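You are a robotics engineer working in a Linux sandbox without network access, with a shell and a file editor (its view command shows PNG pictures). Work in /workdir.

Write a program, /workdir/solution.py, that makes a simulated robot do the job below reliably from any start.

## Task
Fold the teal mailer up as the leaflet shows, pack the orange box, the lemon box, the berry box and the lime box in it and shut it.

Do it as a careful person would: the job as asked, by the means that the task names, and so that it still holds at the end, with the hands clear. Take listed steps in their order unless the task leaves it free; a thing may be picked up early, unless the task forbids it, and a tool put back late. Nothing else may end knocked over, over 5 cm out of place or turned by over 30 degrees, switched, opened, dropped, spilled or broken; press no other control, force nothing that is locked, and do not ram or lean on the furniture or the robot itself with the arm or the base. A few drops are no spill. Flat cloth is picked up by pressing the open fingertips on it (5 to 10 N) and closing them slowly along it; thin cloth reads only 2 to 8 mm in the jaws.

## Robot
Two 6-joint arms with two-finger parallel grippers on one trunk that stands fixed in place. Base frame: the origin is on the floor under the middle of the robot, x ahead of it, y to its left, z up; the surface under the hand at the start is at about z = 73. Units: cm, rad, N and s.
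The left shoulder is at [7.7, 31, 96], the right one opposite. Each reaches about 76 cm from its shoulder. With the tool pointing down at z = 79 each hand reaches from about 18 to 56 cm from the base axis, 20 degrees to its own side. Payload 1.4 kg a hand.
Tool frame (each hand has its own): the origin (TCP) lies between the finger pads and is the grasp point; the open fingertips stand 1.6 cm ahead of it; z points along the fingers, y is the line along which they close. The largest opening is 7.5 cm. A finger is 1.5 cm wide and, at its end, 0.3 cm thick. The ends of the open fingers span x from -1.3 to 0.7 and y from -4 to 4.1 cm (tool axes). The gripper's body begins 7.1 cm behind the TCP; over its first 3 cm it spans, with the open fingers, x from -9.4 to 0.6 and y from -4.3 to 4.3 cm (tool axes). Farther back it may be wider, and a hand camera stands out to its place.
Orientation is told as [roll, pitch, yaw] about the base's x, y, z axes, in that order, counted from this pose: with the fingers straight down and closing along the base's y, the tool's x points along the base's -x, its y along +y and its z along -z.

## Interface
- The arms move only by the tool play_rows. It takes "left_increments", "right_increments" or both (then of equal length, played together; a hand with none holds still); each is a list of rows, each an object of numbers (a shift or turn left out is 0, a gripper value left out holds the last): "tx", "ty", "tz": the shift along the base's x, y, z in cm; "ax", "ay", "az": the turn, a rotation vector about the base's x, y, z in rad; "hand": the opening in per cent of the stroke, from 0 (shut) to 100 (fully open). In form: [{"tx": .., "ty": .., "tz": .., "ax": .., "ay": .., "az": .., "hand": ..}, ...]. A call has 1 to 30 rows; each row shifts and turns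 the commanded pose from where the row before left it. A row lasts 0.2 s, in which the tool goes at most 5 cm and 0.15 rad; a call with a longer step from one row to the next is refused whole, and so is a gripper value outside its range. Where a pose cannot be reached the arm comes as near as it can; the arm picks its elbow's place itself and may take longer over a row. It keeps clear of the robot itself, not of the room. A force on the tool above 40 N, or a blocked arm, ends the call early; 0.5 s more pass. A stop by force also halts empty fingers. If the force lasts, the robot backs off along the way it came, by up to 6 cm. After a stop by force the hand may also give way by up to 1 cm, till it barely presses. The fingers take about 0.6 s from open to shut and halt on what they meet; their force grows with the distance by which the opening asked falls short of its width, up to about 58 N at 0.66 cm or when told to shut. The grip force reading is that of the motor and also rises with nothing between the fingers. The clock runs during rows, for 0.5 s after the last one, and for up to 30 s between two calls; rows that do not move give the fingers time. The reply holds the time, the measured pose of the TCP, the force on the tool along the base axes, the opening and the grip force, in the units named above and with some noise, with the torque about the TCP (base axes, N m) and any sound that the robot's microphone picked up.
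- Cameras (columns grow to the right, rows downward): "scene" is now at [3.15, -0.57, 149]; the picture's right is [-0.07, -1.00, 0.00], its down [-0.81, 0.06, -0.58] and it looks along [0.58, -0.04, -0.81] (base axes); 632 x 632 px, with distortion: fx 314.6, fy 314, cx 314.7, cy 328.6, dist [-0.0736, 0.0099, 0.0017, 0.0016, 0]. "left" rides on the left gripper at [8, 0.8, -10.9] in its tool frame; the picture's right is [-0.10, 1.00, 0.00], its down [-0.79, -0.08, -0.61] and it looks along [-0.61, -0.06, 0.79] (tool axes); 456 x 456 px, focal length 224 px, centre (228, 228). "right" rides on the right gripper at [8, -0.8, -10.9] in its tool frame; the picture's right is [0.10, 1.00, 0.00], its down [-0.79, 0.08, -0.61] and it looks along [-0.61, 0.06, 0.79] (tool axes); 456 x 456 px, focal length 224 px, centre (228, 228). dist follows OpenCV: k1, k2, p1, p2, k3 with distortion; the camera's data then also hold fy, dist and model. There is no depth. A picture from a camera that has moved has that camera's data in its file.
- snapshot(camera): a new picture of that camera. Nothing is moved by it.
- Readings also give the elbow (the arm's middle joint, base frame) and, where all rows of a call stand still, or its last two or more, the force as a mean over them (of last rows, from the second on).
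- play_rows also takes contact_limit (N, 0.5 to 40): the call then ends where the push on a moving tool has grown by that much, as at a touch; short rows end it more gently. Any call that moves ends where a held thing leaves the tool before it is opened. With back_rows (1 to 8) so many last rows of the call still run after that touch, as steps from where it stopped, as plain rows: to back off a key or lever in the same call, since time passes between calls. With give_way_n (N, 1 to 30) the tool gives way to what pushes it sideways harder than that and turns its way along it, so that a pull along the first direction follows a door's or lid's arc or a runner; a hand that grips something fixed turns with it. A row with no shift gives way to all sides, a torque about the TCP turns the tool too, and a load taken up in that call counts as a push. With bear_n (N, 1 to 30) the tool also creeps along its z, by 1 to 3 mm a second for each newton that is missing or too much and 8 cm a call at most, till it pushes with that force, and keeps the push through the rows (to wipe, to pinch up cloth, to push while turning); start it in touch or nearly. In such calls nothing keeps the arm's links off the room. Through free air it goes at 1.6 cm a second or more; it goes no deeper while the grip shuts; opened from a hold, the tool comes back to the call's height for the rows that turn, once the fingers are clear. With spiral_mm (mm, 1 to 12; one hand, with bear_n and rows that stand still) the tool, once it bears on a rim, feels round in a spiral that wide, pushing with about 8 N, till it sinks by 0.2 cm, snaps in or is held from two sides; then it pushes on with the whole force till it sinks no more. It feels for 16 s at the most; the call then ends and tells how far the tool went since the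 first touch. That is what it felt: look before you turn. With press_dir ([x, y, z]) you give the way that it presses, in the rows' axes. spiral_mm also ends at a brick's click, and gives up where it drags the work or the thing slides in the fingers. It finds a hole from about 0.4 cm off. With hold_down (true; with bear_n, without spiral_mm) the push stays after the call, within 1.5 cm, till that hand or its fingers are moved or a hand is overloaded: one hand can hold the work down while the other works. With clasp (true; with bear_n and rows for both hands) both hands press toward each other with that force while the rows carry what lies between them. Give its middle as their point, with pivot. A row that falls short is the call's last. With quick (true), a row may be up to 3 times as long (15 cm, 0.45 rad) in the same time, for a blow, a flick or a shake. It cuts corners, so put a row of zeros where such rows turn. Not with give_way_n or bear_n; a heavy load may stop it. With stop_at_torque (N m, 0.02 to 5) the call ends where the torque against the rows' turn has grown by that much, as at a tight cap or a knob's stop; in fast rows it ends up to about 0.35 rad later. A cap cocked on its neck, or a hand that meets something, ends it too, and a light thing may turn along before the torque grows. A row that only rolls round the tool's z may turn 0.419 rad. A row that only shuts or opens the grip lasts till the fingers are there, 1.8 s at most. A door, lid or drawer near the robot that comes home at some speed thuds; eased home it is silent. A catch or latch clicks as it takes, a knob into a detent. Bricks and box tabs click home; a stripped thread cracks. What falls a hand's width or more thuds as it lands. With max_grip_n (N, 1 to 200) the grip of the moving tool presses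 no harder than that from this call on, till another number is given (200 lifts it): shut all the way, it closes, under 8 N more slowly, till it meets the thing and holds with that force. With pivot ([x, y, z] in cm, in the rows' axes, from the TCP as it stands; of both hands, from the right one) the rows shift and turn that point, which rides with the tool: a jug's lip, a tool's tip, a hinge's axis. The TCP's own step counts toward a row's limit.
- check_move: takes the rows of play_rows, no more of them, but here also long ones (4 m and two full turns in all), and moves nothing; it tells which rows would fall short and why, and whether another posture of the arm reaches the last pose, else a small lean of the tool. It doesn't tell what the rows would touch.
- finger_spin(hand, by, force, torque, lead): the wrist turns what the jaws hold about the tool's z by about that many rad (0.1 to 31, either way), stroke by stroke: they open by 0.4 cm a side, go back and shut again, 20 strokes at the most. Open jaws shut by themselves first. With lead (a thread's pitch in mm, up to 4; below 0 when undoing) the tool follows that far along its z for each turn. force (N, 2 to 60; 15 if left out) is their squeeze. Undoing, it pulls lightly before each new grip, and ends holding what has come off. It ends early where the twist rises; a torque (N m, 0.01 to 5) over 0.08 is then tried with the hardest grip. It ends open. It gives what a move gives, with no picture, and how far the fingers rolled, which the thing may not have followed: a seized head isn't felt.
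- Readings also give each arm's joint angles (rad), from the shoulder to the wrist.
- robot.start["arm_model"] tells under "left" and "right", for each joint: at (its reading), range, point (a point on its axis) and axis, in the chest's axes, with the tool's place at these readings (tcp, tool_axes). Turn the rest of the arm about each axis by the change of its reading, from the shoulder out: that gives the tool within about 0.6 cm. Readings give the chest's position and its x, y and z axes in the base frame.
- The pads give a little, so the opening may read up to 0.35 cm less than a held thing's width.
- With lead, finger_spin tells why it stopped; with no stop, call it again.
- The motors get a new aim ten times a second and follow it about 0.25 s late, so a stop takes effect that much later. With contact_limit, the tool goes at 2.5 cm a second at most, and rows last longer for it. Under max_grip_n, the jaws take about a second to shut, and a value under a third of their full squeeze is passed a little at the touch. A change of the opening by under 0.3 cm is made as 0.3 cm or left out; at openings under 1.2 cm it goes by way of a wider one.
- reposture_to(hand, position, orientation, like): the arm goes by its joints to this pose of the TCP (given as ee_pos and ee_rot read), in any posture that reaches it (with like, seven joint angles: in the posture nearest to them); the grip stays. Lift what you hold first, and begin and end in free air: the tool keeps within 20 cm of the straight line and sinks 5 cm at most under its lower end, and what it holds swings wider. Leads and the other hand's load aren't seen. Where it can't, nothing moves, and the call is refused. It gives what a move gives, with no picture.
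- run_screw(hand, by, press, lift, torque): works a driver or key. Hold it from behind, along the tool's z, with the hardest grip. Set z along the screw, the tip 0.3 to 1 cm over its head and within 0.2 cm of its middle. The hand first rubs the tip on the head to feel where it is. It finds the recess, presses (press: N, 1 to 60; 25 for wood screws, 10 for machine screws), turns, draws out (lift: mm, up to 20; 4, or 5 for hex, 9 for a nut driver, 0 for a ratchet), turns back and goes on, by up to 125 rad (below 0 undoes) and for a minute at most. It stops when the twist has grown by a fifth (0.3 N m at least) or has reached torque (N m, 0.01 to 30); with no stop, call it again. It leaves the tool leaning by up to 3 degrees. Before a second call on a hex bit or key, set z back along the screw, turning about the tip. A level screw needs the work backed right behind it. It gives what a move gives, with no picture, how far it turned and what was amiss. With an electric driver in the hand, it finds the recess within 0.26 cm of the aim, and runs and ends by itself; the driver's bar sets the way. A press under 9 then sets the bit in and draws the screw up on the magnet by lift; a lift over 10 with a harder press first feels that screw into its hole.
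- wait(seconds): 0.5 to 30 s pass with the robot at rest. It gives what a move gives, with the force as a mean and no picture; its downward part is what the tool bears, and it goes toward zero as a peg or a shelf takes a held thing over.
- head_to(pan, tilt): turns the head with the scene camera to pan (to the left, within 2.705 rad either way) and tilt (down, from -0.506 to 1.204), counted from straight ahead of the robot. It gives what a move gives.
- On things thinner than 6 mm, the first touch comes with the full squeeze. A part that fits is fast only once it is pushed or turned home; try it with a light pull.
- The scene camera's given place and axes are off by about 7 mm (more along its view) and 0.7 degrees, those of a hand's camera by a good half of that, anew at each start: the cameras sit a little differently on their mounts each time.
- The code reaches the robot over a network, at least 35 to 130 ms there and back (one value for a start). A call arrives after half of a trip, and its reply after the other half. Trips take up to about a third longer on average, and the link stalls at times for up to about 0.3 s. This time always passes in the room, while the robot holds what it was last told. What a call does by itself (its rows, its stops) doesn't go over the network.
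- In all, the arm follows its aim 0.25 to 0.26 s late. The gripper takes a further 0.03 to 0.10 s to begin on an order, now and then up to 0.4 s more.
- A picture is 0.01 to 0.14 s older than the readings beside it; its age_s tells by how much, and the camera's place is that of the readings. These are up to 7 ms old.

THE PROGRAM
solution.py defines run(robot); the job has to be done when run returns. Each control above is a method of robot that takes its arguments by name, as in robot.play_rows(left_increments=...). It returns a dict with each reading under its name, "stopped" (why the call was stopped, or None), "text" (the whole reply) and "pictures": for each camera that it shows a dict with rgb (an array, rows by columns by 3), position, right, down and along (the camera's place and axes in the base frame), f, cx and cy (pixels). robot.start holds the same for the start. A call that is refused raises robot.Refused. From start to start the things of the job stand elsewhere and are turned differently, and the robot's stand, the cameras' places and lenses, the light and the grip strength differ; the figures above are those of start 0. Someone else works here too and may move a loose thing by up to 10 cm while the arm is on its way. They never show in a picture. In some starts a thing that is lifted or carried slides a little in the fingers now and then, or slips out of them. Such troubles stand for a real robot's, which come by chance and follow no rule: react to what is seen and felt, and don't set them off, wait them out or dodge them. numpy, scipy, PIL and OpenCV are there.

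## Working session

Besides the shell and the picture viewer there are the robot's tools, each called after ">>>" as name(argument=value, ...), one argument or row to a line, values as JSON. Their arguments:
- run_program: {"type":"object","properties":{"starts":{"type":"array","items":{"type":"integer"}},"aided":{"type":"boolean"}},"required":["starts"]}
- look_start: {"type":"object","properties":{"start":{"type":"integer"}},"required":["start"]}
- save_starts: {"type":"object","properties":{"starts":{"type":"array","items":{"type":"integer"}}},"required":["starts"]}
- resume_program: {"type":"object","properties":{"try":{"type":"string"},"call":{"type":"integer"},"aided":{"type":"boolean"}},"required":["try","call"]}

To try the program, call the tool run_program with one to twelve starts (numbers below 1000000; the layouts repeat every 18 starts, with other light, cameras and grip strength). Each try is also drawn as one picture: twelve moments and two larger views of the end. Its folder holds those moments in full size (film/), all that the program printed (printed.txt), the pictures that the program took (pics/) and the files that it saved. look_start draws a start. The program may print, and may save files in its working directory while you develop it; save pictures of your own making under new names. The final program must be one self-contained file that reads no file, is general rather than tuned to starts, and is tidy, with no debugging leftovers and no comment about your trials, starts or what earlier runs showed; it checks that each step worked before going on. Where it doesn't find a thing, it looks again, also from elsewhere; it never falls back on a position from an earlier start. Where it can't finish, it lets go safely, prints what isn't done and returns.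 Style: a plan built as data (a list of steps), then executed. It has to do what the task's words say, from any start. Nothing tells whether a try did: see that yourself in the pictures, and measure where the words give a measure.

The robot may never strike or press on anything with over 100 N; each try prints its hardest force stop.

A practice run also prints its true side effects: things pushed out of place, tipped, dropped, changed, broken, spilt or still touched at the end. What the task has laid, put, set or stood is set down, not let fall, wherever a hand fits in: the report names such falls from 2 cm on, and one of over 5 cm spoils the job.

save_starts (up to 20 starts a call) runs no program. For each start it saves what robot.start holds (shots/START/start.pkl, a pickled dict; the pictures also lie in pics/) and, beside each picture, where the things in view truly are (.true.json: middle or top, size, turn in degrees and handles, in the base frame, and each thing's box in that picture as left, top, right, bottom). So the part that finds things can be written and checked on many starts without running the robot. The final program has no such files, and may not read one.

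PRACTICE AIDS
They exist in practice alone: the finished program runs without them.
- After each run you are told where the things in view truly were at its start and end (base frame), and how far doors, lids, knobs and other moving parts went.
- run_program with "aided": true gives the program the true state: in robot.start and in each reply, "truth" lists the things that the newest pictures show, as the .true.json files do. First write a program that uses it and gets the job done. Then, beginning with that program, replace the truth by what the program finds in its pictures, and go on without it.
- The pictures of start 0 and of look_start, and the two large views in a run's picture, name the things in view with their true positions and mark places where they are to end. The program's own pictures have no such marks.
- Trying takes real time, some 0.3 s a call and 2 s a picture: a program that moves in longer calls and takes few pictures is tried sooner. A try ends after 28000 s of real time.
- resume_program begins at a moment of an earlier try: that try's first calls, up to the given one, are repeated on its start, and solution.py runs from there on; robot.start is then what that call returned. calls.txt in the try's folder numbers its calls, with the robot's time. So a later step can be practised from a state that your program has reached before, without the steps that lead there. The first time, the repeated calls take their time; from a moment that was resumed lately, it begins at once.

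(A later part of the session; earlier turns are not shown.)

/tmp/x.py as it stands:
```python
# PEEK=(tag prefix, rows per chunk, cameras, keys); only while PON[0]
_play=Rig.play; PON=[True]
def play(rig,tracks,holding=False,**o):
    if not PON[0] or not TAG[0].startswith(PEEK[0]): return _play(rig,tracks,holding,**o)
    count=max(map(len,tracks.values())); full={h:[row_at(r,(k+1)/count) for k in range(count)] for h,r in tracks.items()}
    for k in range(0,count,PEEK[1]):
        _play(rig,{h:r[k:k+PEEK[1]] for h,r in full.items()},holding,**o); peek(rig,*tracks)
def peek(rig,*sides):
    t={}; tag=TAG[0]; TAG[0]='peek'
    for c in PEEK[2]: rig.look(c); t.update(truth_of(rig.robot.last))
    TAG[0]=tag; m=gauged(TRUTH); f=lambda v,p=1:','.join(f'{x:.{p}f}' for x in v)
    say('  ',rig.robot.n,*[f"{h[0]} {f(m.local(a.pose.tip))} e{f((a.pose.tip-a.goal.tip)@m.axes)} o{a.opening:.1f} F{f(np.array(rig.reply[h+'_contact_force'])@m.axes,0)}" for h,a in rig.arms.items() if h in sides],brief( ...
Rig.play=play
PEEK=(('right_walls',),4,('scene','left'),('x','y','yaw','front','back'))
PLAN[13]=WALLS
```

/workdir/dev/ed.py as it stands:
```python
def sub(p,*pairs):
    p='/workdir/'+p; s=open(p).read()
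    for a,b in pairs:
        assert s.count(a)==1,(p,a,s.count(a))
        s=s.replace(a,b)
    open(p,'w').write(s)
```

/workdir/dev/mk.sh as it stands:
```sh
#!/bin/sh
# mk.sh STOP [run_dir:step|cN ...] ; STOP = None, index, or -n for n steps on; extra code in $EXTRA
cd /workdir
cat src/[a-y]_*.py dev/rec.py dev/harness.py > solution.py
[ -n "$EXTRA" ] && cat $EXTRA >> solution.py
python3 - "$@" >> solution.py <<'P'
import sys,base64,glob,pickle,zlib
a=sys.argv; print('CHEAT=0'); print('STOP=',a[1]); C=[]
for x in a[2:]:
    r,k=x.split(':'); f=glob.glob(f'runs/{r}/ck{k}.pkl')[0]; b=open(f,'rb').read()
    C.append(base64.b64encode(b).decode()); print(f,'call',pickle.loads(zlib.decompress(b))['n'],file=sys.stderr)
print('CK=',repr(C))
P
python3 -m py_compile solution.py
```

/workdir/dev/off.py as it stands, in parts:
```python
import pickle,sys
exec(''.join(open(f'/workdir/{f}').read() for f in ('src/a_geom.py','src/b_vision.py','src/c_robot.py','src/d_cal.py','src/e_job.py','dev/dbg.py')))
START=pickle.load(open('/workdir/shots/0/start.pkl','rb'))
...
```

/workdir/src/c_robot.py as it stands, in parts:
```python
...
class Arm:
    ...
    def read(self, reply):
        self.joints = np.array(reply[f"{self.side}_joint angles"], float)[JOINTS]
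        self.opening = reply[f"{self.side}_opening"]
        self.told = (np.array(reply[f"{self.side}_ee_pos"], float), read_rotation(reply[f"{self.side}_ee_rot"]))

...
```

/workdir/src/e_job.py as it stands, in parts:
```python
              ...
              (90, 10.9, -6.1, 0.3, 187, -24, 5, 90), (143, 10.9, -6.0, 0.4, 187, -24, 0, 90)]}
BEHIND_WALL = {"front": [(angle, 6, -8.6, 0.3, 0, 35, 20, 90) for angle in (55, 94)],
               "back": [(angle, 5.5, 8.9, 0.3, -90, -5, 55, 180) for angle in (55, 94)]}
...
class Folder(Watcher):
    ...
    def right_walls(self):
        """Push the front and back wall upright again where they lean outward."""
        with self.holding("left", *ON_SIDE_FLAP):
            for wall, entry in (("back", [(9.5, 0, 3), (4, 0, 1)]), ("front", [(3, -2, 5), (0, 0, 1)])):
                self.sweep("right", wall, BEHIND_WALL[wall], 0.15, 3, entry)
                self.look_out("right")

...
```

```bash
cd /workdir && cat src/b_vision.py src/b_wstate.py src/b_xboxes.py; cat dev/harness.py dev/rec.py
```

```text
# ---------------------------------------------------------------- pictures

class View:
    """A picture, with its camera's place and the colour measures that the searches use."""

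    def __init__(self, camera, picture):
        self.camera, self.joints, self.rgb = camera, None, picture["rgb"]
        self.position = np.array(picture["position"], float)
        axes = np.array([picture["right"], picture["down"], picture["along"]], float).T
        self.axes = Rotation.from_matrix(axes).as_matrix()
        self.told = (self.position, self.axes)
        self.focal = np.array([picture["f"], picture.get("fy", picture["f"])], float)
        self.centre = np.array([picture["cx"], picture["cy"]], float)
        self.dist = np.array(picture.get("dist", np.zeros(5)), float)
        self.smooth = cv2.GaussianBlur(self.rgb.astype(np.float32), (0, 0), 0.7)
        red, green, blue = np.moveaxis(self.smooth + 4, 2, 0)
        self.cyan = np.minimum(np.log(green / red), np.log(blue / red))
        self.yellow = np.minimum(np.log(green / blue), np.log(red / blue))
        self.contrast = blue - red

    def ride_on(self, arm):
        """Keep the camera's place in the tool's frame, with the angles that the joints had."""
        tcp, tool = arm.chain.pose(arm.joints)
        self.told = ((self.position - tcp) @ tool, tool.T @ self.axes)
        self.joints = arm.joints - BACKLASH * arm.lead / FRICTION

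    def project(self, points):
        local = (np.asarray(points, float) - self.position) @ self.axes
        depth = np.maximum(local[..., 2], 1e-3)
        x, y = np.clip(local[..., 0] / depth, -1.5, 1.5), np.clip(local[..., 1] / depth, -1.5, 1.5)
        k1, k2, p1, p2, k3 = self.dist
        r2 = x * x + y * y
        gain = 1 + r2 * (k1 + r2 * (k2 + r2 * k3))
        bent = np.stack([x * gain + 2 * p1 * x * y + p2 * (r2 + 2 * x * x),
                         y * gain + p1 * (r2 + 2 * y * y) + 2 * p2 * x * y], -1)
        return bent * self.focal + self.centre

    def sample(self, image, pixels, outside=0.0):
        return map_coordinates(image, [pixels[..., 1], pixels[..., 0]], order=1, cval=outside)

    def from_above(self, image, xs, ys, z):
        """The image as it would look on the level plane z, rows along xs and columns along ys."""
        grid = np.stack(np.broadcast_arrays(xs[:, None], ys[None, :], z), -1)
        pixels = self.project(grid).astype(np.float32)
        return cv2.remap(image, pixels[..., 0], pixels[..., 1], cv2.INTER_LINEAR)

    def cover(self, mailer):
        """The pixels that a mailer would take up."""
        mask = np.zeros(self.cyan.shape, np.uint8)
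        for outline in mailer.outlines().values():
            if ((outline - self.position) @ self.axes[:, 2]).min() > 1:
                cv2.fillPoly(mask, [np.round(self.project(outline) * 16).astype(np.int32)], 1, shift=4)
        return mask


TEAL, WOOD = 0.33, 0.28         # least cyan of the mailer, least yellow of the table


def find_blank(view):
    """The flat blank's rough place in a scene picture, and the share of it that shows as teal."""
    cell, reach = 0.5, 26
    xs, ys = np.arange(-10, 95, cell), np.arange(-60, 60, cell)
    teal = view.from_above((view.cyan > TEAL).astype(np.float32), xs, ys, TABLE_Z)
    wood = view.from_above((view.yellow > WOOD).astype(np.float32), xs, ys, TABLE_Z)
    size = int(2 * reach / cell) + 1
    best = (-np.inf, None)
    for yaw in range(-180, 180, 4):
        shape = np.zeros((size, size), np.uint8)
        for outline in Mailer({"x": reach, "y": reach, "yaw": yaw}).outlines().values():
            cv2.fillPoly(shape, [np.round(outline[:, 1::-1] / cell).astype(np.int32)], 1)
        rim = cv2.dilate(shape, np.ones((9, 9))) - shape
        score = (cv2.matchTemplate(teal - wood, shape.astype(np.float32), cv2.TM_CCORR)
                 - cv2.matchTemplate(teal, rim.astype(np.float32), cv2.TM_CCORR)) / shape.sum()
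        i, j = np.unravel_index(score.argmax(), score.shape)
        if score[i, j] > best[0]:
            best = (score[i, j], Mailer({"x": xs[i] + reach, "y": ys[j] + reach, "yaw": float(yaw)}))
    return best[1], best[0]


def _edge_points(spacing=0.45):
    """For each panel, points along its outline and the outward direction there."""
    result = {}
    for name, (_, _, _, outline) in PANELS.items():
        points, outward = [], []
        for a, b in zip(outline, np.roll(outline, -1, 0)):
            length = np.linalg.norm(b - a)
            if length > 0.9:
                for t in np.linspace(0.35 / length, 1 - 0.35 / length, int(length / spacing)):
                    points.append(a + t * (b - a))
                    outward.append(np.cross(b - a, UP) / length)
        result[name] = (np.array(points), np.array(outward))
    return result


EDGES = _edge_points()


class Edges:
    """Points of the mailer's outline, each matched to a place in one picture."""

    def __init__(self, view, mailer, reach):
        self.view = view
        frames, cover = mailer.frames(), view.cover(mailer)
        self.matches = {}
        steps = np.arange(-reach - 2.5, reach + 2.6, 0.5)
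        for name, (flat, outward) in EDGES.items():
            rot, shift = frames[name]
            points = flat @ rot.T + shift
            pixels = view.project(points)
            along = view.project(points + 0.05 * np.cross(UP, outward) @ rot.T) - pixels
            normal = unit(along[:, ::-1] * [1, -1] + 1e-9)
            normal *= np.sign(((view.project(points + 0.05 * outward @ rot.T) - pixels) * normal).sum(1))[:, None]
            face = np.sign(((view.project(points + 0.05 * rot[:, 2]) - pixels) * normal).sum(1))
            flat = flat + face[:, None] * UP * CARD / 2
            pixels = view.project(flat @ rot.T + shift)
            free = sum(view.sample(cover, pixels + k * normal, 1) for k in (2.5, 4.0)) == 0
            line = pixels[:, None] + steps[:, None] * normal[:, None]
            cyan, yellow, contrast = (view.sample(image, line) for image in (view.cyan, view.yellow, view.contrast))
            drop = contrast[:, 4:-6] - contrast[:, 6:-4]
            peak = (drop >= contrast[:, 3:-7] - contrast[:, 5:-5]) & (drop > contrast[:, 5:-5] - contrast[:, 7:-3])
            found = peak & (cyan[:, :-10] > TEAL) & (yellow[:, 10:] > WOOD) & (drop > 0.2 * (contrast[:, :-10] - contrast[:, 10:]))
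            pick = np.where(found, np.abs(steps[5:-5]), np.inf).argmin(1)
            keep = free & found.any(1) & ((points - view.position) @ view.axes[:, 2] > 3)
            if keep.any():
                window = np.take_along_axis(contrast, pick[:, None] + np.arange(1, 10), 1)
                weight = np.maximum(-np.diff(window, axis=1), 0) ** 2 + 1e-9
                offset = steps[pick + 5] + weight @ np.arange(-1.75, 1.8, 0.5) / weight.sum(1)
                self.matches[name] = (flat[keep], (pixels + offset[:, None] * normal)[keep], normal[keep])

    def misses(self, frames):
        """Distances (px) of the matched places from the outline."""
        if not self.matches:
            return np.zeros(0)
        points = np.vstack([flat @ frames[name][0].T + frames[name][1] for name, (flat, _, _) in self.matches.items()])
        pixels, normals = (np.vstack([match[k] for match in self.matches.values()]) for k in (1, 2))
        return ((self.view.project(points) - pixels) * normals).sum(1)


def soften(misses, scale):
    """Residuals whose squares sum to a Cauchy loss."""
    return np.sign(misses) * np.sqrt(np.log1p((misses / scale) ** 2))


def fit_outline(views, unpack, x, spreads, reaches, extra=lambda x: []):
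    """Fit parameters x (about zero, with these spreads) to the mailer's outline in the pictures.

    unpack(x) places the views' cameras and returns the mailer for each view. Gives x and each view's misses.
    """
    def misses(x):
        mailers = unpack(x)
        frames = {id(mailer): mailer.frames() for mailer in set(mailers)}
        return [e.misses(frames[id(mailer)]) for e, mailer in zip(edges, mailers)]

    def residuals(x):
        return np.concatenate([0.6 * soften(miss, max(0.6, reach / 5)) for miss in misses(x)] + [x / spreads, extra(x)])

    for reach in reaches:
        edges = [Edges(view, mailer, reach) for view, mailer in zip(views, unpack(x))]
        x = least_squares(residuals, x, x_scale=spreads, max_nfev=6).x
    return x, misses(x)


# ---------------------------------------------------------------- the mailer's state from pictures

def _borders(spacing=0.7):
    """Points along all cut edges and creases: panel's number, flat place, direction, and whether on the panel's crease."""
    def on_crease(point, name):
        _, hinge, axis, outline = PANELS[name]
        return np.linalg.norm(np.cross(point - hinge, axis)) < 0.01 and cv2.pointPolygonTest(
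            np.float32(outline[:, :2]), tuple(point[:2]), True) > -0.02

    rows = []
    for number, (name, (parent, _, _, outline)) in enumerate(PANELS.items()):
        for a, b in zip(outline, np.roll(outline, -1, 0)):
            count = int(np.linalg.norm(b - a) / spacing + 0.3)
            for point in a + np.outer((np.arange(count) + 0.5) / max(count, 1), b - a):
                if not any(on_crease(point, child) for child in PANELS if PANELS[child][0] == name):
                    rows.append((number, point, (b - a) / count, bool(parent) and on_crease(point, name)))
    return map(np.array, zip(*rows))


def _panel_map(cell=0.05):
    """The number of the panel at each place of the flat blank."""
    numbers = np.full((int(50 / cell),) * 2, -1, np.int16)
    for number, (*_, outline) in enumerate(PANELS.values()):
        cv2.fillPoly(numbers, [np.round((outline[:, 1::-1] + 25) / cell).astype(np.int32)], number)
    return lambda places: numbers[tuple(np.clip((np.moveaxis(places, -1, 0) + 25) / cell + 0.5, 0, len(numbers) - 1).astype(int))]


OWNER, BORDER, ALONG, IS_CREASE = _borders()
PANEL_AT = _panel_map()
CORNERS = np.vstack([outline for *_, outline in PANELS.values()])
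CORNER_OWNER = np.repeat(np.arange(len(PANELS)), [len(outline) for *_, outline in PANELS.values()])
CORNER_SPLITS = np.flatnonzero(np.diff(CORNER_OWNER)) + 1


def crowding(pixels, normals, lengths, weights):
    """For each piece of border, how many pieces lie on the same line of the picture there."""
    shown = np.flatnonzero(weights)
    pairs = shown[cKDTree(pixels[shown]).query_pairs(6, output_type="ndarray")]
    own, other = np.vstack([pairs, pairs[:, ::-1]]).T
    (dx, dy), (nx, ny) = (pixels[other] - pixels[own]).T, normals[own].T
    shared = np.clip((lengths[own] + lengths[other]) / 2 - np.abs(dx * ny - dy * nx), 0, np.minimum(lengths[own], lengths[other]))
    close = np.clip(1.3 - np.abs(dx * nx + dy * ny) / 2.2, 0, 1) * (normals[own] * normals[other]).sum(1) ** 2
    return 1 + np.bincount(own, weights[other] * close * shared, len(pixels)) / lengths


class Evidence:
    """What one picture tells about the mailer: where it is teal, and where the teal ends or changes its shade."""

    def __init__(self, view):
        self.view = view
        core, near = np.uint8(view.cyan > TEAL), np.ones((5, 5))
        low, high = cv2.erode(view.contrast, near), cv2.dilate(view.contrast, near)
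        teal = np.where(cv2.erode(core, near), 1, cv2.dilate(core, near) * (view.contrast - low) / (high - low + 1e-3))
        light = view.smooth.max(2)
        hand = (light < 0.5 * np.median(light[view.yellow > WOOD])) & (view.cyan < 0.15)
        known = 1 - cv2.dilate(cv2.morphologyEx(np.float32(hand), cv2.MORPH_OPEN, near), near)
        self.area = np.float32(known * (2 * teal - 1))
        inside = cv2.erode(np.float32(core), np.ones((3, 3)))
        shade = np.log(cv2.GaussianBlur(view.smooth[..., 1:].mean(2), (0, 0), 0.6) + 4)
        slopes = [gain * cv2.Sobel(image, cv2.CV_32F, *axis, ksize=1) / 2
                  for image, gain in ((cv2.GaussianBlur(np.float32(teal), (0, 0), 0.7), 2.5 * known), (shade, 20 * inside)) for axis in ((1, 0), (0, 1))]
        self.slopes, self.known = np.dstack(slopes), known

    def score(self, corners, points, along, weights, rots, shifts, flat, nudge):
        view, mask = self.view, np.zeros(self.area.shape, np.uint8)
        for outline in np.split(np.round((view.project(corners) + nudge) * 16).astype(np.int32), CORNER_SPLITS):
            cv2.fillPoly(mask, [outline], 1, shift=4)
        eye = np.einsum("kij,ki->kj", rots, view.position - shifts)[:, None]
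        crossing = (flat[..., 2] * eye[..., 2] < 0) & (np.abs(flat[..., 2]) > 0.1)
        panel, index = np.nonzero(crossing)
        near, far = flat[crossing], eye[panel, 0]
        hits = near[:, :2] + (near[:, 2] / (near[:, 2] - far[:, 2]))[:, None] * (far - near)[:, :2]
        weights = weights.copy()
        weights[index[PANEL_AT(hits) == panel]] = 0
        pixels = view.project(points)
        across = (view.project(points + along) - pixels)[:, ::-1] * [1, -1]
        length = np.linalg.norm(across, axis=1) + 1e-6
        place = np.float32(pixels + nudge)[None]
        slopes, known = (cv2.remap(image, place, None, cv2.INTER_LINEAR)[0] for image in (self.slopes, self.known))
        steep = np.abs((slopes.reshape(-1, 2, 2) * across[:, None]).sum(2)).max(1) / length
        area = cv2.mean(self.area, mask)[0] * cv2.countNonZero(mask)
        weights /= crowding(pixels, across / length[:, None], length, weights)
        return 0.3 * area + (weights * length * (steep / (0.6 + steep) * 1.6 - 0.35 * known)).sum()


def likeness(evidence, mailer, nudges):
    """How well the pictures, each shifted by some pixels, show a mailer in this state."""
    rots, shifts = map(np.array, zip(*mailer.frames().values()))
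    points = np.einsum("nij,nj->ni", rots[OWNER], BORDER) + shifts[OWNER]
    along = np.einsum("nij,nj->ni", rots[OWNER], ALONG)
    corners = np.einsum("nij,nj->ni", rots[CORNER_OWNER], CORNERS) + shifts[CORNER_OWNER]
    bends = np.abs([mailer.values.get(name, 0) for name in PANELS])
    weights = np.where(IS_CREASE, np.clip(bends[OWNER] / 30 - 0.5, 0, 1), 1.0)
    flat = (points - shifts[:, None]) @ rots
    sunk = np.maximum(TABLE_Z - corners[:, 2], 0).sum()
    return sum(e.score(corners, points, along, weights, rots, shifts, flat, nudge) for e, nudge in zip(evidence, nudges)) - 20 * sunk


def lines(directions, step, count):
    return [np.outer(step * np.r_[-count:0, 1:count + 1], direction) for direction in directions if direction.any()]


def climb(score, x, tries):
    """Move x to the best of each line's offsets in turn; gives x and its score."""
    best = score(x)
    for offsets in tries:
        scores = [score(x + offset) for offset in offsets]
        if max(scores) > best:
            x, best = x + offsets[np.argmax(scores)], max(scores)
    return x, best


def fit_mailer(views, before, expected, fixed):
    """The mailer's state in the pictures; the values named in `expected` have been worked on and may be anything."""
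    evidence, guess, before = [Evidence(view) for view in views], before.but(expected | fixed), before.but(fixed)
< truncated lines 280-344 >
...   """How well a picture shows the box's label and colour at this place: about 1 for a clear view."""
    def share(colour, points):
        return view.sample(maps[colour], view.project(points @ box.axes.T + box.bottom)).mean()

    eye = (view.position - box.bottom) @ box.axes
    label = share("white", rectangle(LABEL - blur, BOX[2])) - share("white", rectangle(LABEL + blur, BOX[2]))
    walls = np.vstack([rectangle(BOX[:2], z) for z in (0.3, 0.9, 1.5)])
    facing = ((np.abs(walls[:, :2]) > BOX[:2] / 2 - 0.01) & (np.sign(walls[:, :2]) * eye[:2] > BOX[:2] / 2)).any(1)
    painted = np.vstack([walls[facing], rectangle((LABEL + BOX[:2]) / 2, BOX[2])])
    return (label + share(name, painted) - share(name, rectangle(BOX[:2] + 3.5, BOX[2] / 2))) / 1.5


def fit_box(view, maps, name, placed, spans):
    """The best of the boxes placed(x) for parameters x within their spans, and its score."""
    x, pixel = np.zeros(len(spans)), np.linalg.norm(placed(np.zeros(len(spans))).bottom - view.position) / view.focal[0]
    for zoom in (1, 0.5, 0.2, 0.08):
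        for k, span in enumerate(spans):
            tries = x + np.outer(np.linspace(-zoom, zoom, 9), span * np.eye(len(spans))[k])
            scores = [box_score(view, maps, name, placed(t), max(0.8 * zoom, 2 * pixel, 0.25)) for t in tries]
            x = tries[np.argmax(scores)]
    return placed(x), max(scores)


def fit_lying(view, maps, name, box, reach):
    return fit_box(view, maps, name, lambda x: Box(box.bottom + box.axes @ [x[1], x[0], 0], about(UP, x[2]) @ box.axes),
                   [reach, reach, 10])


def find_boxes(view):
    """The boxes that a picture shows lying on the table."""
    maps, cell = colour_maps(view), 0.35
    xs, ys = np.arange(15, 85, cell), np.arange(-62, 62, cell)
    flat = {colour: view.from_above(maps[colour], xs, ys, TABLE_Z + BOX[2]) for colour in ("white", *BOXES)}
    grid = np.stack(np.meshgrid(*[np.arange(-20, 21) * cell] * 2, indexing="ij"), -1)
    best = {name: (0.0, None) for name in BOXES}
    for yaw in range(0, 180, 10):
        beyond = (np.abs(grid @ about(UP, yaw)[:2, :2]) - LABEL / 2).max(2)
        inside, rim, around = (np.float32(zone / zone.sum()) for zone in (
            beyond < -0.1, (beyond > 0) & (beyond < 0.9), (beyond > 1.8) & (beyond < 2.8)))
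        label = np.maximum(cv2.filter2D(flat["white"], -1, inside - rim), 0.05)
        for name in BOXES:
            score = label * cv2.filter2D(flat[name], -1, rim - around)
            i, j = np.unravel_index(score.argmax(), score.shape)
            if score[i, j] > best[name][0]:
                best[name] = (score[i, j], Box(np.array([xs[i], ys[j], TABLE_Z]), about(UP, yaw)))
    fits = {name: fit_lying(view, maps, name, box, 0.6) for name, (_, box) in best.items() if box}
    return {name: box for name, (box, score) in fits.items() if score > BOX_SHOWS and not any(
        better > score and np.linalg.norm(other.bottom - box.bottom) < 2.5 for other, better in fits.values())}


def boxes_in(view, mailer):
    """The places along the open mailer of the boxes that lie across its floor, told by their labels."""
    us, vs = np.arange(-8, 8.01, 0.05), np.linspace(-2.3, 2.9, 14)
    pixels = view.project(mailer.place(np.stack(np.broadcast_arrays(us[:, None], vs, CARD + BOX[2]), -1)))
    white, teal = (np.convolve(profile, np.ones(47) / 47, "same") for profile in (
        np.percentile(view.sample(view.smooth.min(2), pixels), 70, axis=1), view.sample(view.cyan, pixels).mean(1)))
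    peaks = find_peaks(white, distance=52)[0]
    return [us[k] for k in peaks if teal[k] < 0.27 and abs(us[k]) < 6.5]


BOX_SHOWS = 0.3
HULL = np.array([(x, side * y, -z) for x, y, z in ((9.8, 2, 12.5), (0.5, 6, 8), (-9.4, 4.5, 8), (-4.4, 4, 17), (-4.4, 4, 23))
                 for side in (-1, 1)])          # outer points of a hand, from its fingertip


class Table:
    """A map of the free table top round the blank, and the places chosen on it to work at."""

    CELL = 0.5
    XS, YS = np.arange(10, 90, CELL), np.arange(-60, 60, CELL)

    def __init__(self, view, mailer, boxes):
        wood = view.from_above(np.float32(view.yellow > WOOD), self.XS, self.YS, TABLE_Z) > 0.5
        light = view.from_above(view.smooth[..., 1], self.XS, self.YS, TABLE_Z)
        things = self.cover([*mailer.outlines().values(), *map(footprint, boxes.values())], 1.5)
        seam = np.uint8((cv2.morphologyEx(light, cv2.MORPH_CLOSE, np.ones((1, 7))) > 1.3 * light) & ~things)
        seam = cv2.dilate(cv2.morphologyEx(seam, cv2.MORPH_OPEN, np.ones((9, 1))), np.ones((15, 1)))
        top = cv2.morphologyEx(np.uint8((wood | things) & (seam == 0)), cv2.MORPH_OPEN, np.ones((3, 3)))
        _, parts = cv2.connectedComponents(top, connectivity=4)
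        self.top = parts == np.bincount(parts[things]).argmax()
        bare = self.top & ~things
        front = np.percentile(self.XS[bare[:, np.abs(self.YS) < 25].argmax(0)], 25)
        band = (self.XS > front + 3) & (self.XS < front + 30)
        left = np.median(self.YS[::-1][self.top[band, ::-1].argmax(1)])
        self.top &= (self.XS[:, None] >= front) & (self.YS <= left)
        y = np.clip(left - 37, -5, 2)
        ahead = self.top[self.XS > front + 15][:, np.abs(self.YS - y) < 9]
        back = front + 15 + self.CELL * np.percentile(ahead.argmin(0), 20)
        first = np.clip(min(back - 25.5, max(35.5, front + 12.5)), 31, 43)
        self.edges = (front, back, left)
        self.places = {name: Mailer({"x": x, "y": y, "yaw": yaw}) for name, x, yaw in (
            ("first", first, -90.0 if first > 33.5 else -60.0), ("flat", min(first, 35.5), -90.0), ("upright", 41.5, -90.0))}

    def has_room(self, pose):
        """Whether a hand in this pose keeps away from what stands behind and beside the free top."""
        points, (_, back, left) = pose.tip + HULL @ pose.axes.T, self.edges
        x, y, _ = points[points[:, 2] < TABLE_Z + 19].T
        free = self.top[tuple(np.minimum(np.searchsorted(cells, at), len(cells) - 1) for cells, at in ((self.XS, x), (self.YS, y)))]
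        return bool(((left - 82 < y) & (y < left + 10) & (free | (x < back - 1) | (y > left - 3))).all())

    def cover(self, polygons, margin):
        """The cells within a margin of these polygons."""
        mask = np.zeros((len(self.XS), len(self.YS)), np.uint8)
        for polygon in polygons:
            cells = (np.asarray(polygon)[:, :2] - [self.XS[0], self.YS[0]]) / self.CELL
            cv2.fillPoly(mask, [np.round(cells[:, ::-1]).astype(np.int32)], 1)
        return cv2.distanceTransform(1 - mask, cv2.DIST_L2, 3) * self.CELL <= margin


def footprint(box, margin=(0, 0)):
    corners = np.array([[1, 1, 0], [1, -1, 0], [-1, -1, 0], [-1, 1, 0]]) * np.r_[BOX[:2] / 2 + margin, 0]
    return corners @ box.axes.T + box.bottom


import sys
GAUGE=[0,np.zeros(3),np.zeros(3)]
def gauged(t):
    t={k:v for k,v in t.items() if k!='tilt'}; p=about(UP,GAUGE[0])@(np.array([t['x'],t['y'],0])-GAUGE[1])+GAUGE[2]
    return Mailer(t|dict(x=p[0],y=p[1],yaw=t['yaw']+GAUGE[0]))
_calibrate=calibrate
def calibrate(rig,sightings):
    m,mi=_calibrate(rig,sightings)
    if TRUTH:
        GAUGE[:]=wrap(m['yaw']-TRUTH['yaw']),np.array([TRUTH['x'],TRUTH['y'],0]),np.array([m['x'],m['y'],0])
    say('cal',[(len(k),round(float(np.median(abs(k))),2)) if len(k) else 0 for k in mi],np.round(GAUGE[0],1),(GAUGE[2]-GAUGE[1]).round(1))
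    return m,mi
def say(*a):
    with open('log.txt','a') as f: print(*a,file=f)
_fit=globals().get('fit_mailer'); LAST={}
def fit_mailer(views,mailer,expected,fixed):
    with open('see.pkl','ab') as f: pickle.dump(dict(n=ROBOT[0].n,tag=TAG[0],before=mailer.values,expected=expected,fixed=fixed,truth=gauged(TRUTH).values if TRUTH else None),f)
    m=gauged(TRUTH) if CHEAT else _fit(views,mailer,expected,fixed)
    ch={k:v for k,v in m.values.items() if abs(v-LAST.get(k,0))>(0.3 if k in 'xy' else 1.5) or k in expected}; LAST.update(m.values)
    s=' '.join(f'{ab(k)}={x:.{1 if k in "xy" else 0}f}' for k,x in ch.items())
    if TRUTH and not CHEAT:
        FRESH={k for f in SEEN[-3:] for k in f}
        t=gauged(TRUTH); s+=' ERR '+' '.join(f'{ab(k)}{wrap(m[k]-x):+.{1 if k in ("x","y","yaw") else 0}f}' for k,x in t.values.items() if k in FRESH and k not in fixed and abs(wrap(m[k]-x))>(0.25 if k in 'xy' else 1 if k=='yaw' else 4))
    say('     ->',s); return m
def flat(o):
    if type(o).__name__ in('Job','Rig','Arm','Chain','Mailer','Pose','Table'): return ('@',type(o).__name__,{k:flat(v) if k!='sightings' else [0]*len(v) for k,v in o.__dict__.items() if k not in('robot','reply','scene','failed')})
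    if type(o).__name__=='Box': return ('#',*o)
    if isinstance(o,dict): return {k:flat(v) for k,v in o.items()}
    if isinstance(o,list): return [flat(v) for v in o]
    return o
def unflat(o):
    if isinstance(o,tuple) and o and isinstance(o[0],str) and o[0]=='#': return Box(*o[1:])
    if isinstance(o,tuple) and len(o)==3 and isinstance(o[0],str) and o[0]=='@':
        x=object.__new__(globals()[o[1]]); x.__dict__.update({k:unflat(v) for k,v in o[2].items()})
        if o[1]=='Arm': x.limits=x.chain.limits.copy(); x.limits[2,0]=LEAST_ELBOW
        return x
    if isinstance(o,dict): return {k:unflat(v) for k,v in o.items()}
    if isinstance(o,list): return [unflat(v) for v in o]
    return o
ROBOT=[None]; SUM=[]; K=[0]; ONLY=None
def save(job,name):
    import zlib
    open(f'ck{name}.pkl','wb').write(zlib.compress(pickle.dumps(dict(n=ROBOT[0].n,k=K[0],job=flat(job),gauge=GAUGE,truth=TRUTH,boxt=BOXT))))
def _wrap(name):
    f=getattr(Job,name)
    def g(job,*a):
        TAG[0]=' '.join([name,*[x for x in a if isinstance(x,str)]]); SUM.append(TAG[0])
        say(f"[c{ROBOT[0].n} t{job.rig.reply['time_s']:.0f}]",TAG[0]); save(job,f'c{ROBOT[0].n}')
        try: return f(job,*a)
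        except Exception as e:
            t=ROBOT[0].last['text'] if hasattr(ROBOT[0],'last') else ''; i=t.find('out of reach')
            say('     !!',f'c{ROBOT[0].n}',str(e)[:60],t[i:i+200].split('\n')[0] if i>=0 else ''); raise
    g.__name__=name; return g
_li=Job.look_inside
def li(job):
    _li(job); m=Mailer({k:TRUTH[k] for k in PLACE}) if TRUTH else None
    say('     row',np.round(job.row,1),'true',*[np.r_[m.local(b[:3]),wrap(b[3]-m['yaw']-90,180),b[4]].round(1) for b in BOXT.values() if abs(m.local(b[:3])[0])<9] if m else '')
_move=Rig.move
def move(rig,side,*poses,**o):
    _move(rig,side,*poses,**o)
    if TAG[0].startswith('lift_edge') and len(poses)>2:
        a=rig.arms[side]; t=truth_of(rig.reply); k=TAG[0][10:]
        with open('log.txt','a') as f: print('  o%.2f z%.2f a%.0f'%(a.opening,a.pose.tip[2]-a.goal.tip[2],t.get(k,np.nan)),end='',file=f)
Rig.move=move
_done={}
def _patch(step):
    act,*a=step.action
    return step._replace(action=(_done.setdefault(act.__name__,_wrap(act.__name__)),*a),needs=tuple(map(_patch,step.needs)),then=tuple(li if f is _li else f for f in step.then))
def run(robot):
    import zlib,collections
    global STOP
    cks=[pickle.loads(zlib.decompress(base64.b64decode(c))) for c in CK]
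    ck=min(cks,key=lambda c:sum(abs(a.joints-np.array(robot.start[h+'_joint angles'])[JOINTS]).sum() for h,a in unflat(c['job']).rig.arms.items())) if CK else None
    if ck and STOP and STOP<0: STOP=ck['k']-STOP
    robot=ROBOT[0]=Counting(robot,ck['n'] if ck else 0); first=0
    if ck:
        job=unflat(ck['job']); job.rig.robot=robot; job.__dict__.setdefault('clicked',set(job.latched)); job.holder=None; job.failed=Counter(); job.__dict__.setdefault('row',[]); job.packed=tuple(job.packed); job.__dict__.setdefault('rubbed',set()); [a.__dict__.setdefault('aim_known',True) for a in job.rig.arms.values()]; job.rig.reply=robot.start; first=ck['k']; GAUGE[:]=ck['gauge']; TRUTH.update(ck['truth']); BOXT.update(ck['boxt']); job.scene=job.rig.look('scene')
    else: job=Job(robot)
    t0=time.process_time()
    for k,step in list(enumerate(PLAN))[first:STOP]:
        K[0]=k; save(job,k)
        if ONLY is not None and k==first: step=step._replace(needs=(),tries=ONLY) if ONLY>0 else step._replace(tries=-ONLY)
        say(f'== {k} c{robot.n}')
        try: carry_out(job,_patch(step))
        except (Trouble,robot.Refused) as e:
            print('FAILED',k,e); say('FAILED',k,e); break
    else:
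        k=len(PLAN[:STOP]); open(f'ck{k}.pkl','wb').write(zlib.compress(pickle.dumps(dict(n=robot.n,k=k,job=flat(job),gauge=GAUGE,truth=TRUTH,boxt=BOXT)))); print('DONE',k)
    try: job.rest(*SIDES)
    except Trouble: t=robot.last['text']; print('REST',t[t.find('out of reach'):][:300])
    print('c',robot.n,'cpu %.0f'%(time.process_time()-t0),{k:n for k,n in collections.Counter(SUM).items() if n>1})


import pickle, time, base64
TRUTH={}; BOXT={}; REC=[]
SHORT={'front wall':'front','back wall':'back','lid':'lid','tuck flap':'tuck'}
for _s in SIDES:
    SHORT.update({f'{_s} front ear':f'{_s} front ear',f'{_s} back ear':f'{_s} back ear',f'{_s} outer wall':f'{_s} outer',f'{_s} wall top':f'{_s} rim',f'{_s} inner wall':f'{_s} inner',f'{_s} lid wing':f'{_s} wing'})
def truth_of(reply):
    v={}
    for t in reply.get('truth') or []:
        if t['name']=='teal mailer': v.update(x=t['centre'][0],y=t['centre'][1],yaw=t['yaw'],tilt=t['tilt'])
        elif t['name'][12:] in SHORT: v[SHORT[t['name'][12:]]]=t['now']
        elif t['name'].endswith(' box'): BOXT[t['name'][:-4]]=(*t['centre'],t['yaw'],t['tilt'])
    return v
def ab(k): return ''.join(w[0] for w in k.split()) if ' ' in k else k
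def brief(v): return ' '.join(f'{ab(k)}={x:.{1 if k in "xy" else 0}f}' for k,x in v.items() if abs(x)>=2 or k=='y')
class Counting:
    def __init__(s,robot,n): s.robot,s.n,s.start,s.Refused=robot,n,robot.start,robot.Refused
    def __getattr__(s,k):
        f=getattr(s.robot,k)
        def g(**kw):
            s.n+=1; r=f(**kw); TRUTH.update(truth_of(r)); s.last=r
            if r.get('stopped') and 'left the tool' not in r['stopped']: say('     STOP',s.n,r['text'][r['text'].find('out of reach'):][:170] if 'reach' in r['stopped'] else r['stopped'][:60],*[(r[h+'_ee_pos'],r[h+'_contact_force'],r[h+'_opening']) for h in SIDES if h+'_increments' in kw])
            elif r.get('stopped'): say('     left-tool',s.n,r['stopped'][:30]) if not VERB else say(r['text'])
            if r.get('heard'): say('     heard',s.n,r['heard'])
            return r
        return g
TAG=['']; SEEN=[]; VERB=0
_look=Rig.look
def look(self,camera):
    v=_look(self,camera); p=self.robot.last['pictures'][camera]
    SEEN.append(list(truth_of(self.robot.last)))
    with open('rec.pkl','ab') as f:
        pickle.dump(dict(tag=TAG[0],n=self.robot.n,camera=camera,pic={k:x for k,x in p.items() if k!='rgb'},png=cv2.imencode('.png',p['rgb'])[1],joints=v.joints,told=v.told,
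            position=v.position,axes=v.axes,truth=dict(TRUTH),seen=list(truth_of(self.robot.last)),boxes=dict(BOXT),errors=self.errors,
            tool={h:(a.pose.tip,a.pose.axes,a.opening) for h,a in self.arms.items()}),f)
    return v
Rig.look=look
```

```bash
cd /workdir && cat > /tmp/e.py <<'E'
exec(open('/workdir/dev/ed.py').read())
sub('src/e_job.py',('''(angle, 6, -8.6, 0.3, 0, 35, 20, 90) for angle in (55, 94)]''','''(angle, 6, -8.6, 0.3, 0, 35, 25, 90) for angle in (40, 94)]'''),
('''("front", [(3, -2, 5), (0, 0, 1)])''','''("front", [(2, -3, 6), (0, -1.5, 0.5)])'''))
E
python3 /tmp/e.py; cat dev/dry.py | head -40; echo 'PLAN[13]=WALLS' > /tmp/x.py; EXTRA=/tmp/x.py sh dev/mk.sh -1 152_start38:c364 152_start38:c394; grep -n "c3[5-9]\|c4" runs/152_start38/log.txt | head -30
```

```text
exec(open('/workdir/dev/lab.py').read())
src=open('/workdir/dev/off.py').read(); exec(src[src.index("START="):src.index("import json,glob")])
class FakeRobot:
    class Refused(Exception): pass
    start=START
    def wait(s,**k): return None
import os; FLIP=int(os.environ.get('FLIP',1)); NOTES={}
def note(k,v): NOTES[k]=min(NOTES.get(k,99),v)
def play(self,tracks,holding=False,**o):
    count=max(len(r) for r in tracks.values()); job=JOB[0]
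    for k in range(count):
        for side,rows in tracks.items():
            q,f,op=row_at(rows,(k+1)/count); a=self.arms[side]; a.wanted=a.joints=q; a.force=f
            if op is not None: a.opening=max(op,3.05 if job.carrying==side or o.get('max_grip_n')==15 and job.mode=='box' else 0) if job.mode!='lift' or op>=STROKE else op+2.8
            p=a.pose; lo,hi=a.chain.limits.T; lo=lo.copy(); lo[2]=.35; mg=np.degrees(np.minimum(q-lo,hi-q))
            if mg.min()<6: note(f'{side[0]}.j{mg.argmin()}',mg.min())
            if p.room<0: note(f'{side[0]}.body',p.room)
            if abs(q[3])>1.33 and not SW[0]: note(f'{side[0]}.-j3',-abs(q[3])*10)
        if k%2==0 and (SW[0] or k%6==0):
            Cs={h:cloud(h,a.pose,a.opening,a.joints)[0] for h,a in self.arms.items()}
            d=cKDTree(np.vstack(list(Cs['left'].values()))[::3]).query(np.vstack(list(Cs['right'].values()))[::3],distance_upper_bound=6)[0].min()
            if d<3.4: note('hands'+'~'*SW[0],d)
            if SW[0]:
                for h in tracks:
                    P=np.vstack([c[::4] for c in Cs[h].values()]); P=P[(np.abs(job.mailer.local(P))<[22,27,22]).all(1)]
                    for m in job.states if len(P) else ():
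                        fr=m.frames()
                        for n in PANELS:
                            d=pdist(P,n,fr).min()
                            if d<1.5: note(f'{h[0]}~{n}',d)
Rig.play=play; Rig.wait=lambda s,t:None; Rig.settle=lambda s,*a,**k:None; Rig.look=lambda s,c:None
_mb=Rig.move_both; SW=[0]; JOB=[None]
def mb(self,paths,**o):
    SW[0]=int(any(p[0].pace is None for p in paths.values())); _mb(self,paths,**o)
Rig.move_both=mb
Watcher.confirm=lambda s:None; Rig.aim_anew=lambda s,h:None
def dry(x0,y0,dyaw=0,dx=0,only=None):
    job=JOB[0]=Job(FakeRobot()); job.table=T=object.__new__(Table); T.edges=(20,70,y0+37); T.top=np.ones((len(T.XS),len(T.YS)),bool)
    T.places={n:Mailer(dict(x=x,y=y0,yaw=-90.+(n=='first')*float(os.environ.get('ROT',0)))) for n,x in (('first',x0),('flat',min(x0,35.5)),('upright',41.5))}
    job.mailer=T.places['first']; job.states=[job.mailer]; job.mode=''; job.rest(*SIDES); job.look_out(*SIDES)
7:[c48 t94] park
50:[c364 t730] right_walls
52:[c394 t782] latch_side right
56:[c458 t888] right_walls
58:[c487 t941] latch_side rightruns/152_start38/ckc364.pkl call 364
runs/152_start38/ckc394.pkl call 394
```

>>> resume_program(
  try="152_start38",
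  call=394,
  aided=true,
)

```text
start 38: the program ran to its end; ended at 837 s after 29 calls; force stops 0; side effects: none; picture: runs/155_start38/film.png
truly, at the start (base frame, cm): teal mailer middle [41.1, 15.0, 73.1], turned -100.0 degrees; orange box middle [40.6, 33.1, 74.1], turned -78.0 degrees; teal mailer inside top [41.5, 14.9, 73.2], turned -100.0 degrees; lemon box middle [56.2, -17.9, 73.9], turned -141.0 degrees; berry box middle [54.0, 40.4, 73.9], turned -19.0 degrees; lime box middle [45.2, -16.0, 73.9], turned -7.0 degrees; teal mailer left front ear middle [35.7, 26.2, 73.1], turned to -0.0 degrees (shut 90.0, open 0.0); teal mailer left wall top middle [43.4, 28.3, 73.1], turned to -0.0 degrees (shut 90.0, open 0.0); teal mailer left outer wall middle [42.9, 25.6, 73.1], turned to -0.0 degrees (shut 90.0, open 0.0); teal mailer left inner wall middle [43.8, 30.9, 73.1], turned to 0.0 degrees (shut 90.0, open 0.0); teal mailer right front ear middle [32.3, 6.2, 73.1], turned to 0.0 degrees (shut 90.0, open 0.0); teal mailer right inner wall middle [38.4, -1.0, 73.1], turned to -0.0 degrees (shut 90.0, open 0.0); teal mailer right wall top middle [38.8, 1.6, 73.1], turned to -0.0 degrees (shut 90.0, open 0.0); teal mailer right outer wall middle [39.3, 4.3, 73.1], turned to 0.0 degrees (shut 90.0, open 0.0); teal mailer front wall middle [33.8, 16.2, 73.1], turned to 0.0 degrees (shut 90.0, open 0.0); teal mailer left back ear middle [49.9, 23.8, 73.1], turned to 0.0 degrees (shut 90.0, open 0.0)
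truly, at the end (base frame, cm): teal mailer middle [41.4, 0.7, 73.1], turned -89.0 degrees; orange box middle [55.5, 31.4, 73.9], turned -1.0 degrees; teal mailer inside top [41.8, 0.7, 73.2], turned -89.0 degrees; lemon box middle [37.9, -26.5, 73.9], turned 180.0 degrees; berry box middle [54.0, 40.4, 73.9], turned -19.0 degrees; lime box middle [48.9, -26.1, 73.9], turned 0.0 degrees; flask cup middle [47.5, -55.0, 89.6], turned -90.0 degrees; cracked liner middle [49.5, -39.0, 81.7], turned 90.0 degrees; flask casing middle [47.5, -55.0, 80.5], turned -90.0 degrees; teal mailer right inner wall middle [41.7, -15.5, 73.6], turned to 9.8 degrees (shut 90.0, open 0.0); teal mailer left inner wall middle [41.1, 16.9, 73.1], turned to 0.5 degrees (shut 90.0, open 0.0); teal mailer left lid wing middle [46.7, 10.1, 83.0], turned to 0.2 degrees (shut 90.0, open 0.0); teal mailer left wall top middle [41.1, 14.2, 73.1], turned to -0.4 degrees (shut 90.0, open 0.0); domed thumb nut middle [55.0, 57.0, 75.0], turned 90.0 degrees; teal mailer right lid wing middle [47.1, -8.5, 83.0], turned to 0.2 degrees (shut 90.0, open 0.0); teal mailer right wall top middle [41.7, -12.8, 73.1], turned to 0.3 degrees (shut 90.0, open 0.0)
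truly, parts that move: teal mailer left front ear turns from 90 (shut) to 0 (open) degrees: -0 at the start, -0 to 86.8 on the way, 86.7 at the end; teal mailer left wall top turns from 90 (shut) to 0 (open) degrees: -0 at the start, -0.5 to -0 on the way, -0.4 at the end; teal mailer left outer wall turns from 90 (shut) to 0 (open) degrees: -0 at the start, -0.6 to -0 on the way, -0.1 at the end; teal mailer left inner wall turns from 90 (shut) to 0 (open) degrees: 0 at the start, 0 to 0.5 on the way, 0.5 at the end; teal mailer right front ear turns from 90 (shut) to 0 (open) degrees: 0 at the start, 0 to 88.8 on the way, 88.8 at the end; teal mailer right inner wall turns from 90 (shut) to 0 (open) degrees: -0 at the start, -0 to 9.8 on the way, 9.8 at the end; teal mailer right wall top turns from 90 (shut) to 0 (open) degrees: -0 at the start, -0 to 0.4 on the way, 0.3 at the end; teal mailer right outer wall turns from 90 (shut) to 0 (open) degrees: 0 at the start, 0 to 0.2 on the way, 0.2 at the end
DONE 14
c 423 cpu 5 {}
```

```bash
cd /workdir && ls runs | tail -3; cat runs/$(ls runs | tail -1)/log.txt; sed -n 40,60p runs/152_start38/log.txt
```

```text
153_start38
154_start38
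155_start38
== 13 c395
[c395 t783] right_walls
     -> front=86 back=87 lfe=90 lbe=91 rfe=92 rbe=88 rr=6 ri=6 x=41.6 y=0.3 yaw=-89 ERR rr+6
     -> front=80 back=76 lbe=2 lw=0 rfe=90 rbe=86 ERR 
== 11 c296
[c296 t580] crease_ears left
     -> front=80 back=76 lfe=91 lbe=87 ERR 
== 12 c326
[c326 t662] flatten_wing
     -> back=85 tuck=2 lfe=93 lbe=92 rbe=90 rw=-1 ERR lfe+6
== 13 c347
[c347 t698] lift_edge right inner
  o7.46 z-0.26 a0  o6.82 z-0.28 a-0  o6.77 z-0.45 a6  o6.48 z-0.37 a14  o6.12 z-0.36 a23  o7.49 z0.35 a10     -> lfe=88 rr=6 ri=6 ERR rbe+5 rr+5 ri-4
[c364 t730] right_walls
     -> front=70 back=86 rbe=89 rw=-0 x=41.6 y=0.3 yaw=-89 ERR rr+6
[c394 t782] latch_side right
     STOP 430 stopped in row 3 (right hand): the force on the tool passed  ([39.09, -8.48, 74.51], [-0.3, 0.4, -0.1], 0.0)
     STOP 439 stopped in row 3 (right hand): the force on the tool passed  ([39.74, -8.38, 74.51], [0.2, -0.2, -0.6], 0.0)
     -> front=54 back=52 lid=6 tuck=-20 lfe=85 lbe=84 lw=-19 ro=92 rr=14 ri=14 rw=-18 x=42.8 y=2.2 ERR rfe-11 rbe-12 rw-19 x+0.8 yaw+3.5
[c458 t888] right_walls
     -> front=57 back=68 lid=1 tuck=-28 lfe=87 lbe=86 lw=-12 rfe=86 rbe=86 rr=85 ri=85 rw=-10 x=42.1 yaw=-92 ERR lw-12 rr+73 ri+74 rw-10
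[c487 t941] latch_side right
     STOP 530 stopped in row 3 (right hand): the force on the tool passed  ([40.55, -6.01, 74.54], [0.4, -0.3, 0.2], 0.0)
     -> front=54 back=58 lid=-5 lbe=88 rbe=83 ro=89 rr=58 ri=58 x=44.0 y=3.1 ERR rfe-16 ro-6 rr+46 ri+48 rw-10 x+0.7 yaw+3.0
```

```bash
cd /workdir && for f in runs/1[3-5]*/log.txt; do awk -v F=$f '/^\[c/{tag=$3" "$4} /!!/{print tag, "|", $0}' $f; done | sed 's/c[0-9]* //; s/[0-9.]\+/N/g' | sort | uniq -c | sort -rn | head -30; cat dev/sum.py | head -30; nproc
```

```text
     46 slide upright |      !! the mailer has moved 
     20 lift_edge front |      !! no hand reaches the edge 
     12 park  |      !! a pose was out of reach out of reach, approached as far as the arm can: row N (row N: the arm would meet the robot's body; short by N cm and N rad)
     10 park  |      !! the mailer has moved 
     10 lift_edge front |      !! a pose was out of reach out of reach, approached as far as the arm can: row N (row N: the arm would meet the robot's body; short by N cm and N rad)
      5 lift_edge right |      !! a move was cut short: stopped in row N (right hand): the hel 
      3 slide upright |      !! a pose was out of reach out of reach, approached as far as the arm can: row N (row N: the arm would meet the other arm; short by N cm and N rad)
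      3 park  |      !! the box is not in the jaws 
      3 lift_edge left |      !! a move was cut short: stopped in row N (left hand): the held 
      3 lift_edge front |      !! a move was cut short: stopped in row N (right hand): the for 
      2 latch_side left |      !! the mailer has moved 
      1 tuck_in  |      !! the right hand cannot reach [ N -N  N] 
      1 tuck_in  |      !! a pose was out of reach out of reach, approached as far as the arm can: row N (row N: the arm would meet the robot's body; short by N cm and N rad)
      1 slide first |      !! a move was cut short: stopped in row N (right hand): the fo 
      1 right_walls  |      !! a move was cut short: stopped in row N (right hand): the for 
      1 pack orange |      !! the box is not in the jaws 
      1 pack lemon |      !! the box is not in the jaws 
import sys,glob,re
# sum.py run : one line per start
for d in sorted(glob.glob(f'/workdir/runs/{sys.argv[1]}*'),key=lambda d:int(d.split('start')[1])):
    try: L=open(d+'/log.txt').read()
    except OSError: print(d,'no log'); continue
    out=[]
    for blk in re.split(r'^== ',L,flags=re.M)[1:]:
        k=blk.split()[0]; acts=re.findall(r'^\[c\d+ t\d+\] (\S+)',blk,flags=re.M)
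        s=''.join({'slide':'s','park':'p','lift_edge':'L','right_walls':'W','survey':'v'}.get(a,'x') for a in acts)
        if s not in('x','v',''): out.append(f"{k}:{s}{'!'*blk.count('!!')}")
    P=open(d+'/printed.txt').read().strip().split('\n')
    print(d.split('_start')[1],' '.join(out),'|',' '.join(p for p in P if p.startswith(('FAILED','DONE','Stopped')) or 'Error' in p)[:110],re.findall(r't(\d+)\]',L)[-1:])
2
```

```bash
cd /workdir && sed -n 108,149p src/b_wstate.py; sed -n 1,32p src/b_xboxes.py
```

```text
    for offsets in tries:
        scores = [score(x + offset) for offset in offsets]
        if max(scores) > best:
            x, best = x + offsets[np.argmax(scores)], max(scores)
    return x, best


def fit_mailer(views, before, expected, fixed):
    """The mailer's state in the pictures; the values named in `expected` have been worked on and may be anything."""
    evidence, guess, before = [Evidence(view) for view in views], before.but(expected | fixed), before.but(fixed)
    keys = [*PLACE, *list(PANELS)[1:]]
    axis = {key: row * (key not in fixed) for key, row in zip(keys + [0, 1, 2, 3], np.eye(len(keys) + 4))}
    spreads = np.array([10, 10, 30] + [12 if key in expected else 5 for key in keys[3:]] + [1.5] * 4)

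    def score(x):
        mailer, nudges = guess.moved(keys, x), [np.zeros(2), *x[-4:].reshape(2, 2)]
        if any(mailer[key] > (112 if key == "tuck" else 94) for key in keys[3:]):
            return -np.inf
        return likeness(evidence, mailer, nudges) - 3 * np.log1p((x / spreads) ** 2).sum() - (x[-4:] ** 2).sum()

    places = [0.15 * axis["x"], 0.15 * axis["y"], 0.6 * axis["yaw"]]
    creases = {key: axis[key] + axis.get(key.replace("inner", "rim"), 0) * key.endswith("inner") for key in keys[3:] if "rim" not in key}
    creases = {key: direction / (2.5 if key in ("back", "lid") or "inner" in key else 1) for key, direction in creases.items()}
    counter = [axis[a] - axis[b] for a, b in (("back", "lid"), ("lid", "tuck"), ("left outer", "left rim"), ("right outer", "right rim"))]
    worked = [direction for key, direction in creases.items() if key in expected]
    starts = [np.zeros(len(axis)), np.array([before[key] - guess[key] for key in keys] + [0] * 4)][:1 + bool(expected)]
    rough = lines(places, 10, 7) + lines(places, 3, 3) + lines(worked, 6, 20) + lines(places, 1.5, 2) + lines(worked, 2.5, 3)
    x, _ = max((climb(score, x, rough) for x in starts), key=lambda fit: fit[1])
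    fine = [*places, *(0.4 * axis[k] for k in range(4))]
    for step, count in ((4, 6), (2, 2), (0.8, 2)):
        x, _ = climb(score, x, lines(fine, step / 3, 2) + lines([*creases.values(), *counter], step, count))
    return guess.moved(keys, climb(score, x, lines(fine, 0.15, 2))[0])


def refit_place(view, mailer):
    """The mailer's place as one camera has it, which a hand can go by with no error of its own calibration."""
    evidence, steps = [Evidence(view)], np.diag([0.1, 0.1, 0.4])[[1, 0, 2]]

    def score(x):
        return likeness(evidence, mailer.moved(PLACE, x), [np.zeros(2)]) - ((x / [0.4, 0.6, 2]) ** 2).sum()

    return mailer.moved(PLACE, climb(score, np.zeros(3), lines(steps, 2, 4) + lines(steps, 1, 2) + lines(steps, 0.4, 2))[0])


# ---------------------------------------------------------------- the boxes and the table

BOX = np.array([8.2, 3.15, 1.8])
LABEL = np.array([7.3, 2.4])
BOXES = ("orange", "lemon", "berry", "lime")
COLOURS = {"wood": (0, 0), "white": (-0.12, 0.46), "teal": (-0.7, 0.45),       # log of red and blue to green, less the wood's
           "orange": (0.42, -0.5), "lemon": (0.03, -0.7), "berry": (0.42, 0.7), "lime": (-0.42, -0.35)}

Box = namedtuple("Box", "bottom axes")          # middle of the underside; x along its length


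def colour_maps(view):
    """For each known colour, how likely each pixel is to show it."""
    logs = np.log(view.smooth + 4)
    chroma = logs[..., ::2] - logs[..., 1:2]
    chroma -= np.median(chroma[(view.yellow > WOOD) & (view.smooth.max(2) < 250)], 0)
    distances = np.array([((chroma - np.float32(colour)) ** 2).sum(2) for colour in COLOURS.values()])
    weights = np.exp((distances.min(0) - distances) / 0.06)
    return dict(zip(COLOURS, weights / weights.sum(0)))


def rectangle(size, z, count=12):
    """Points along a level rectangle's border."""
    t = np.linspace(-0.5, 0.5, count)
    ends = np.full(count, 0.5)
    points = np.vstack([np.c_[t, ends], np.c_[t, -ends], np.c_[ends, t][1::2], np.c_[-ends, t][1::2]])
    return np.c_[points * size, np.full(len(points), z)]


def box_score(view, maps, name, box, blur):
```

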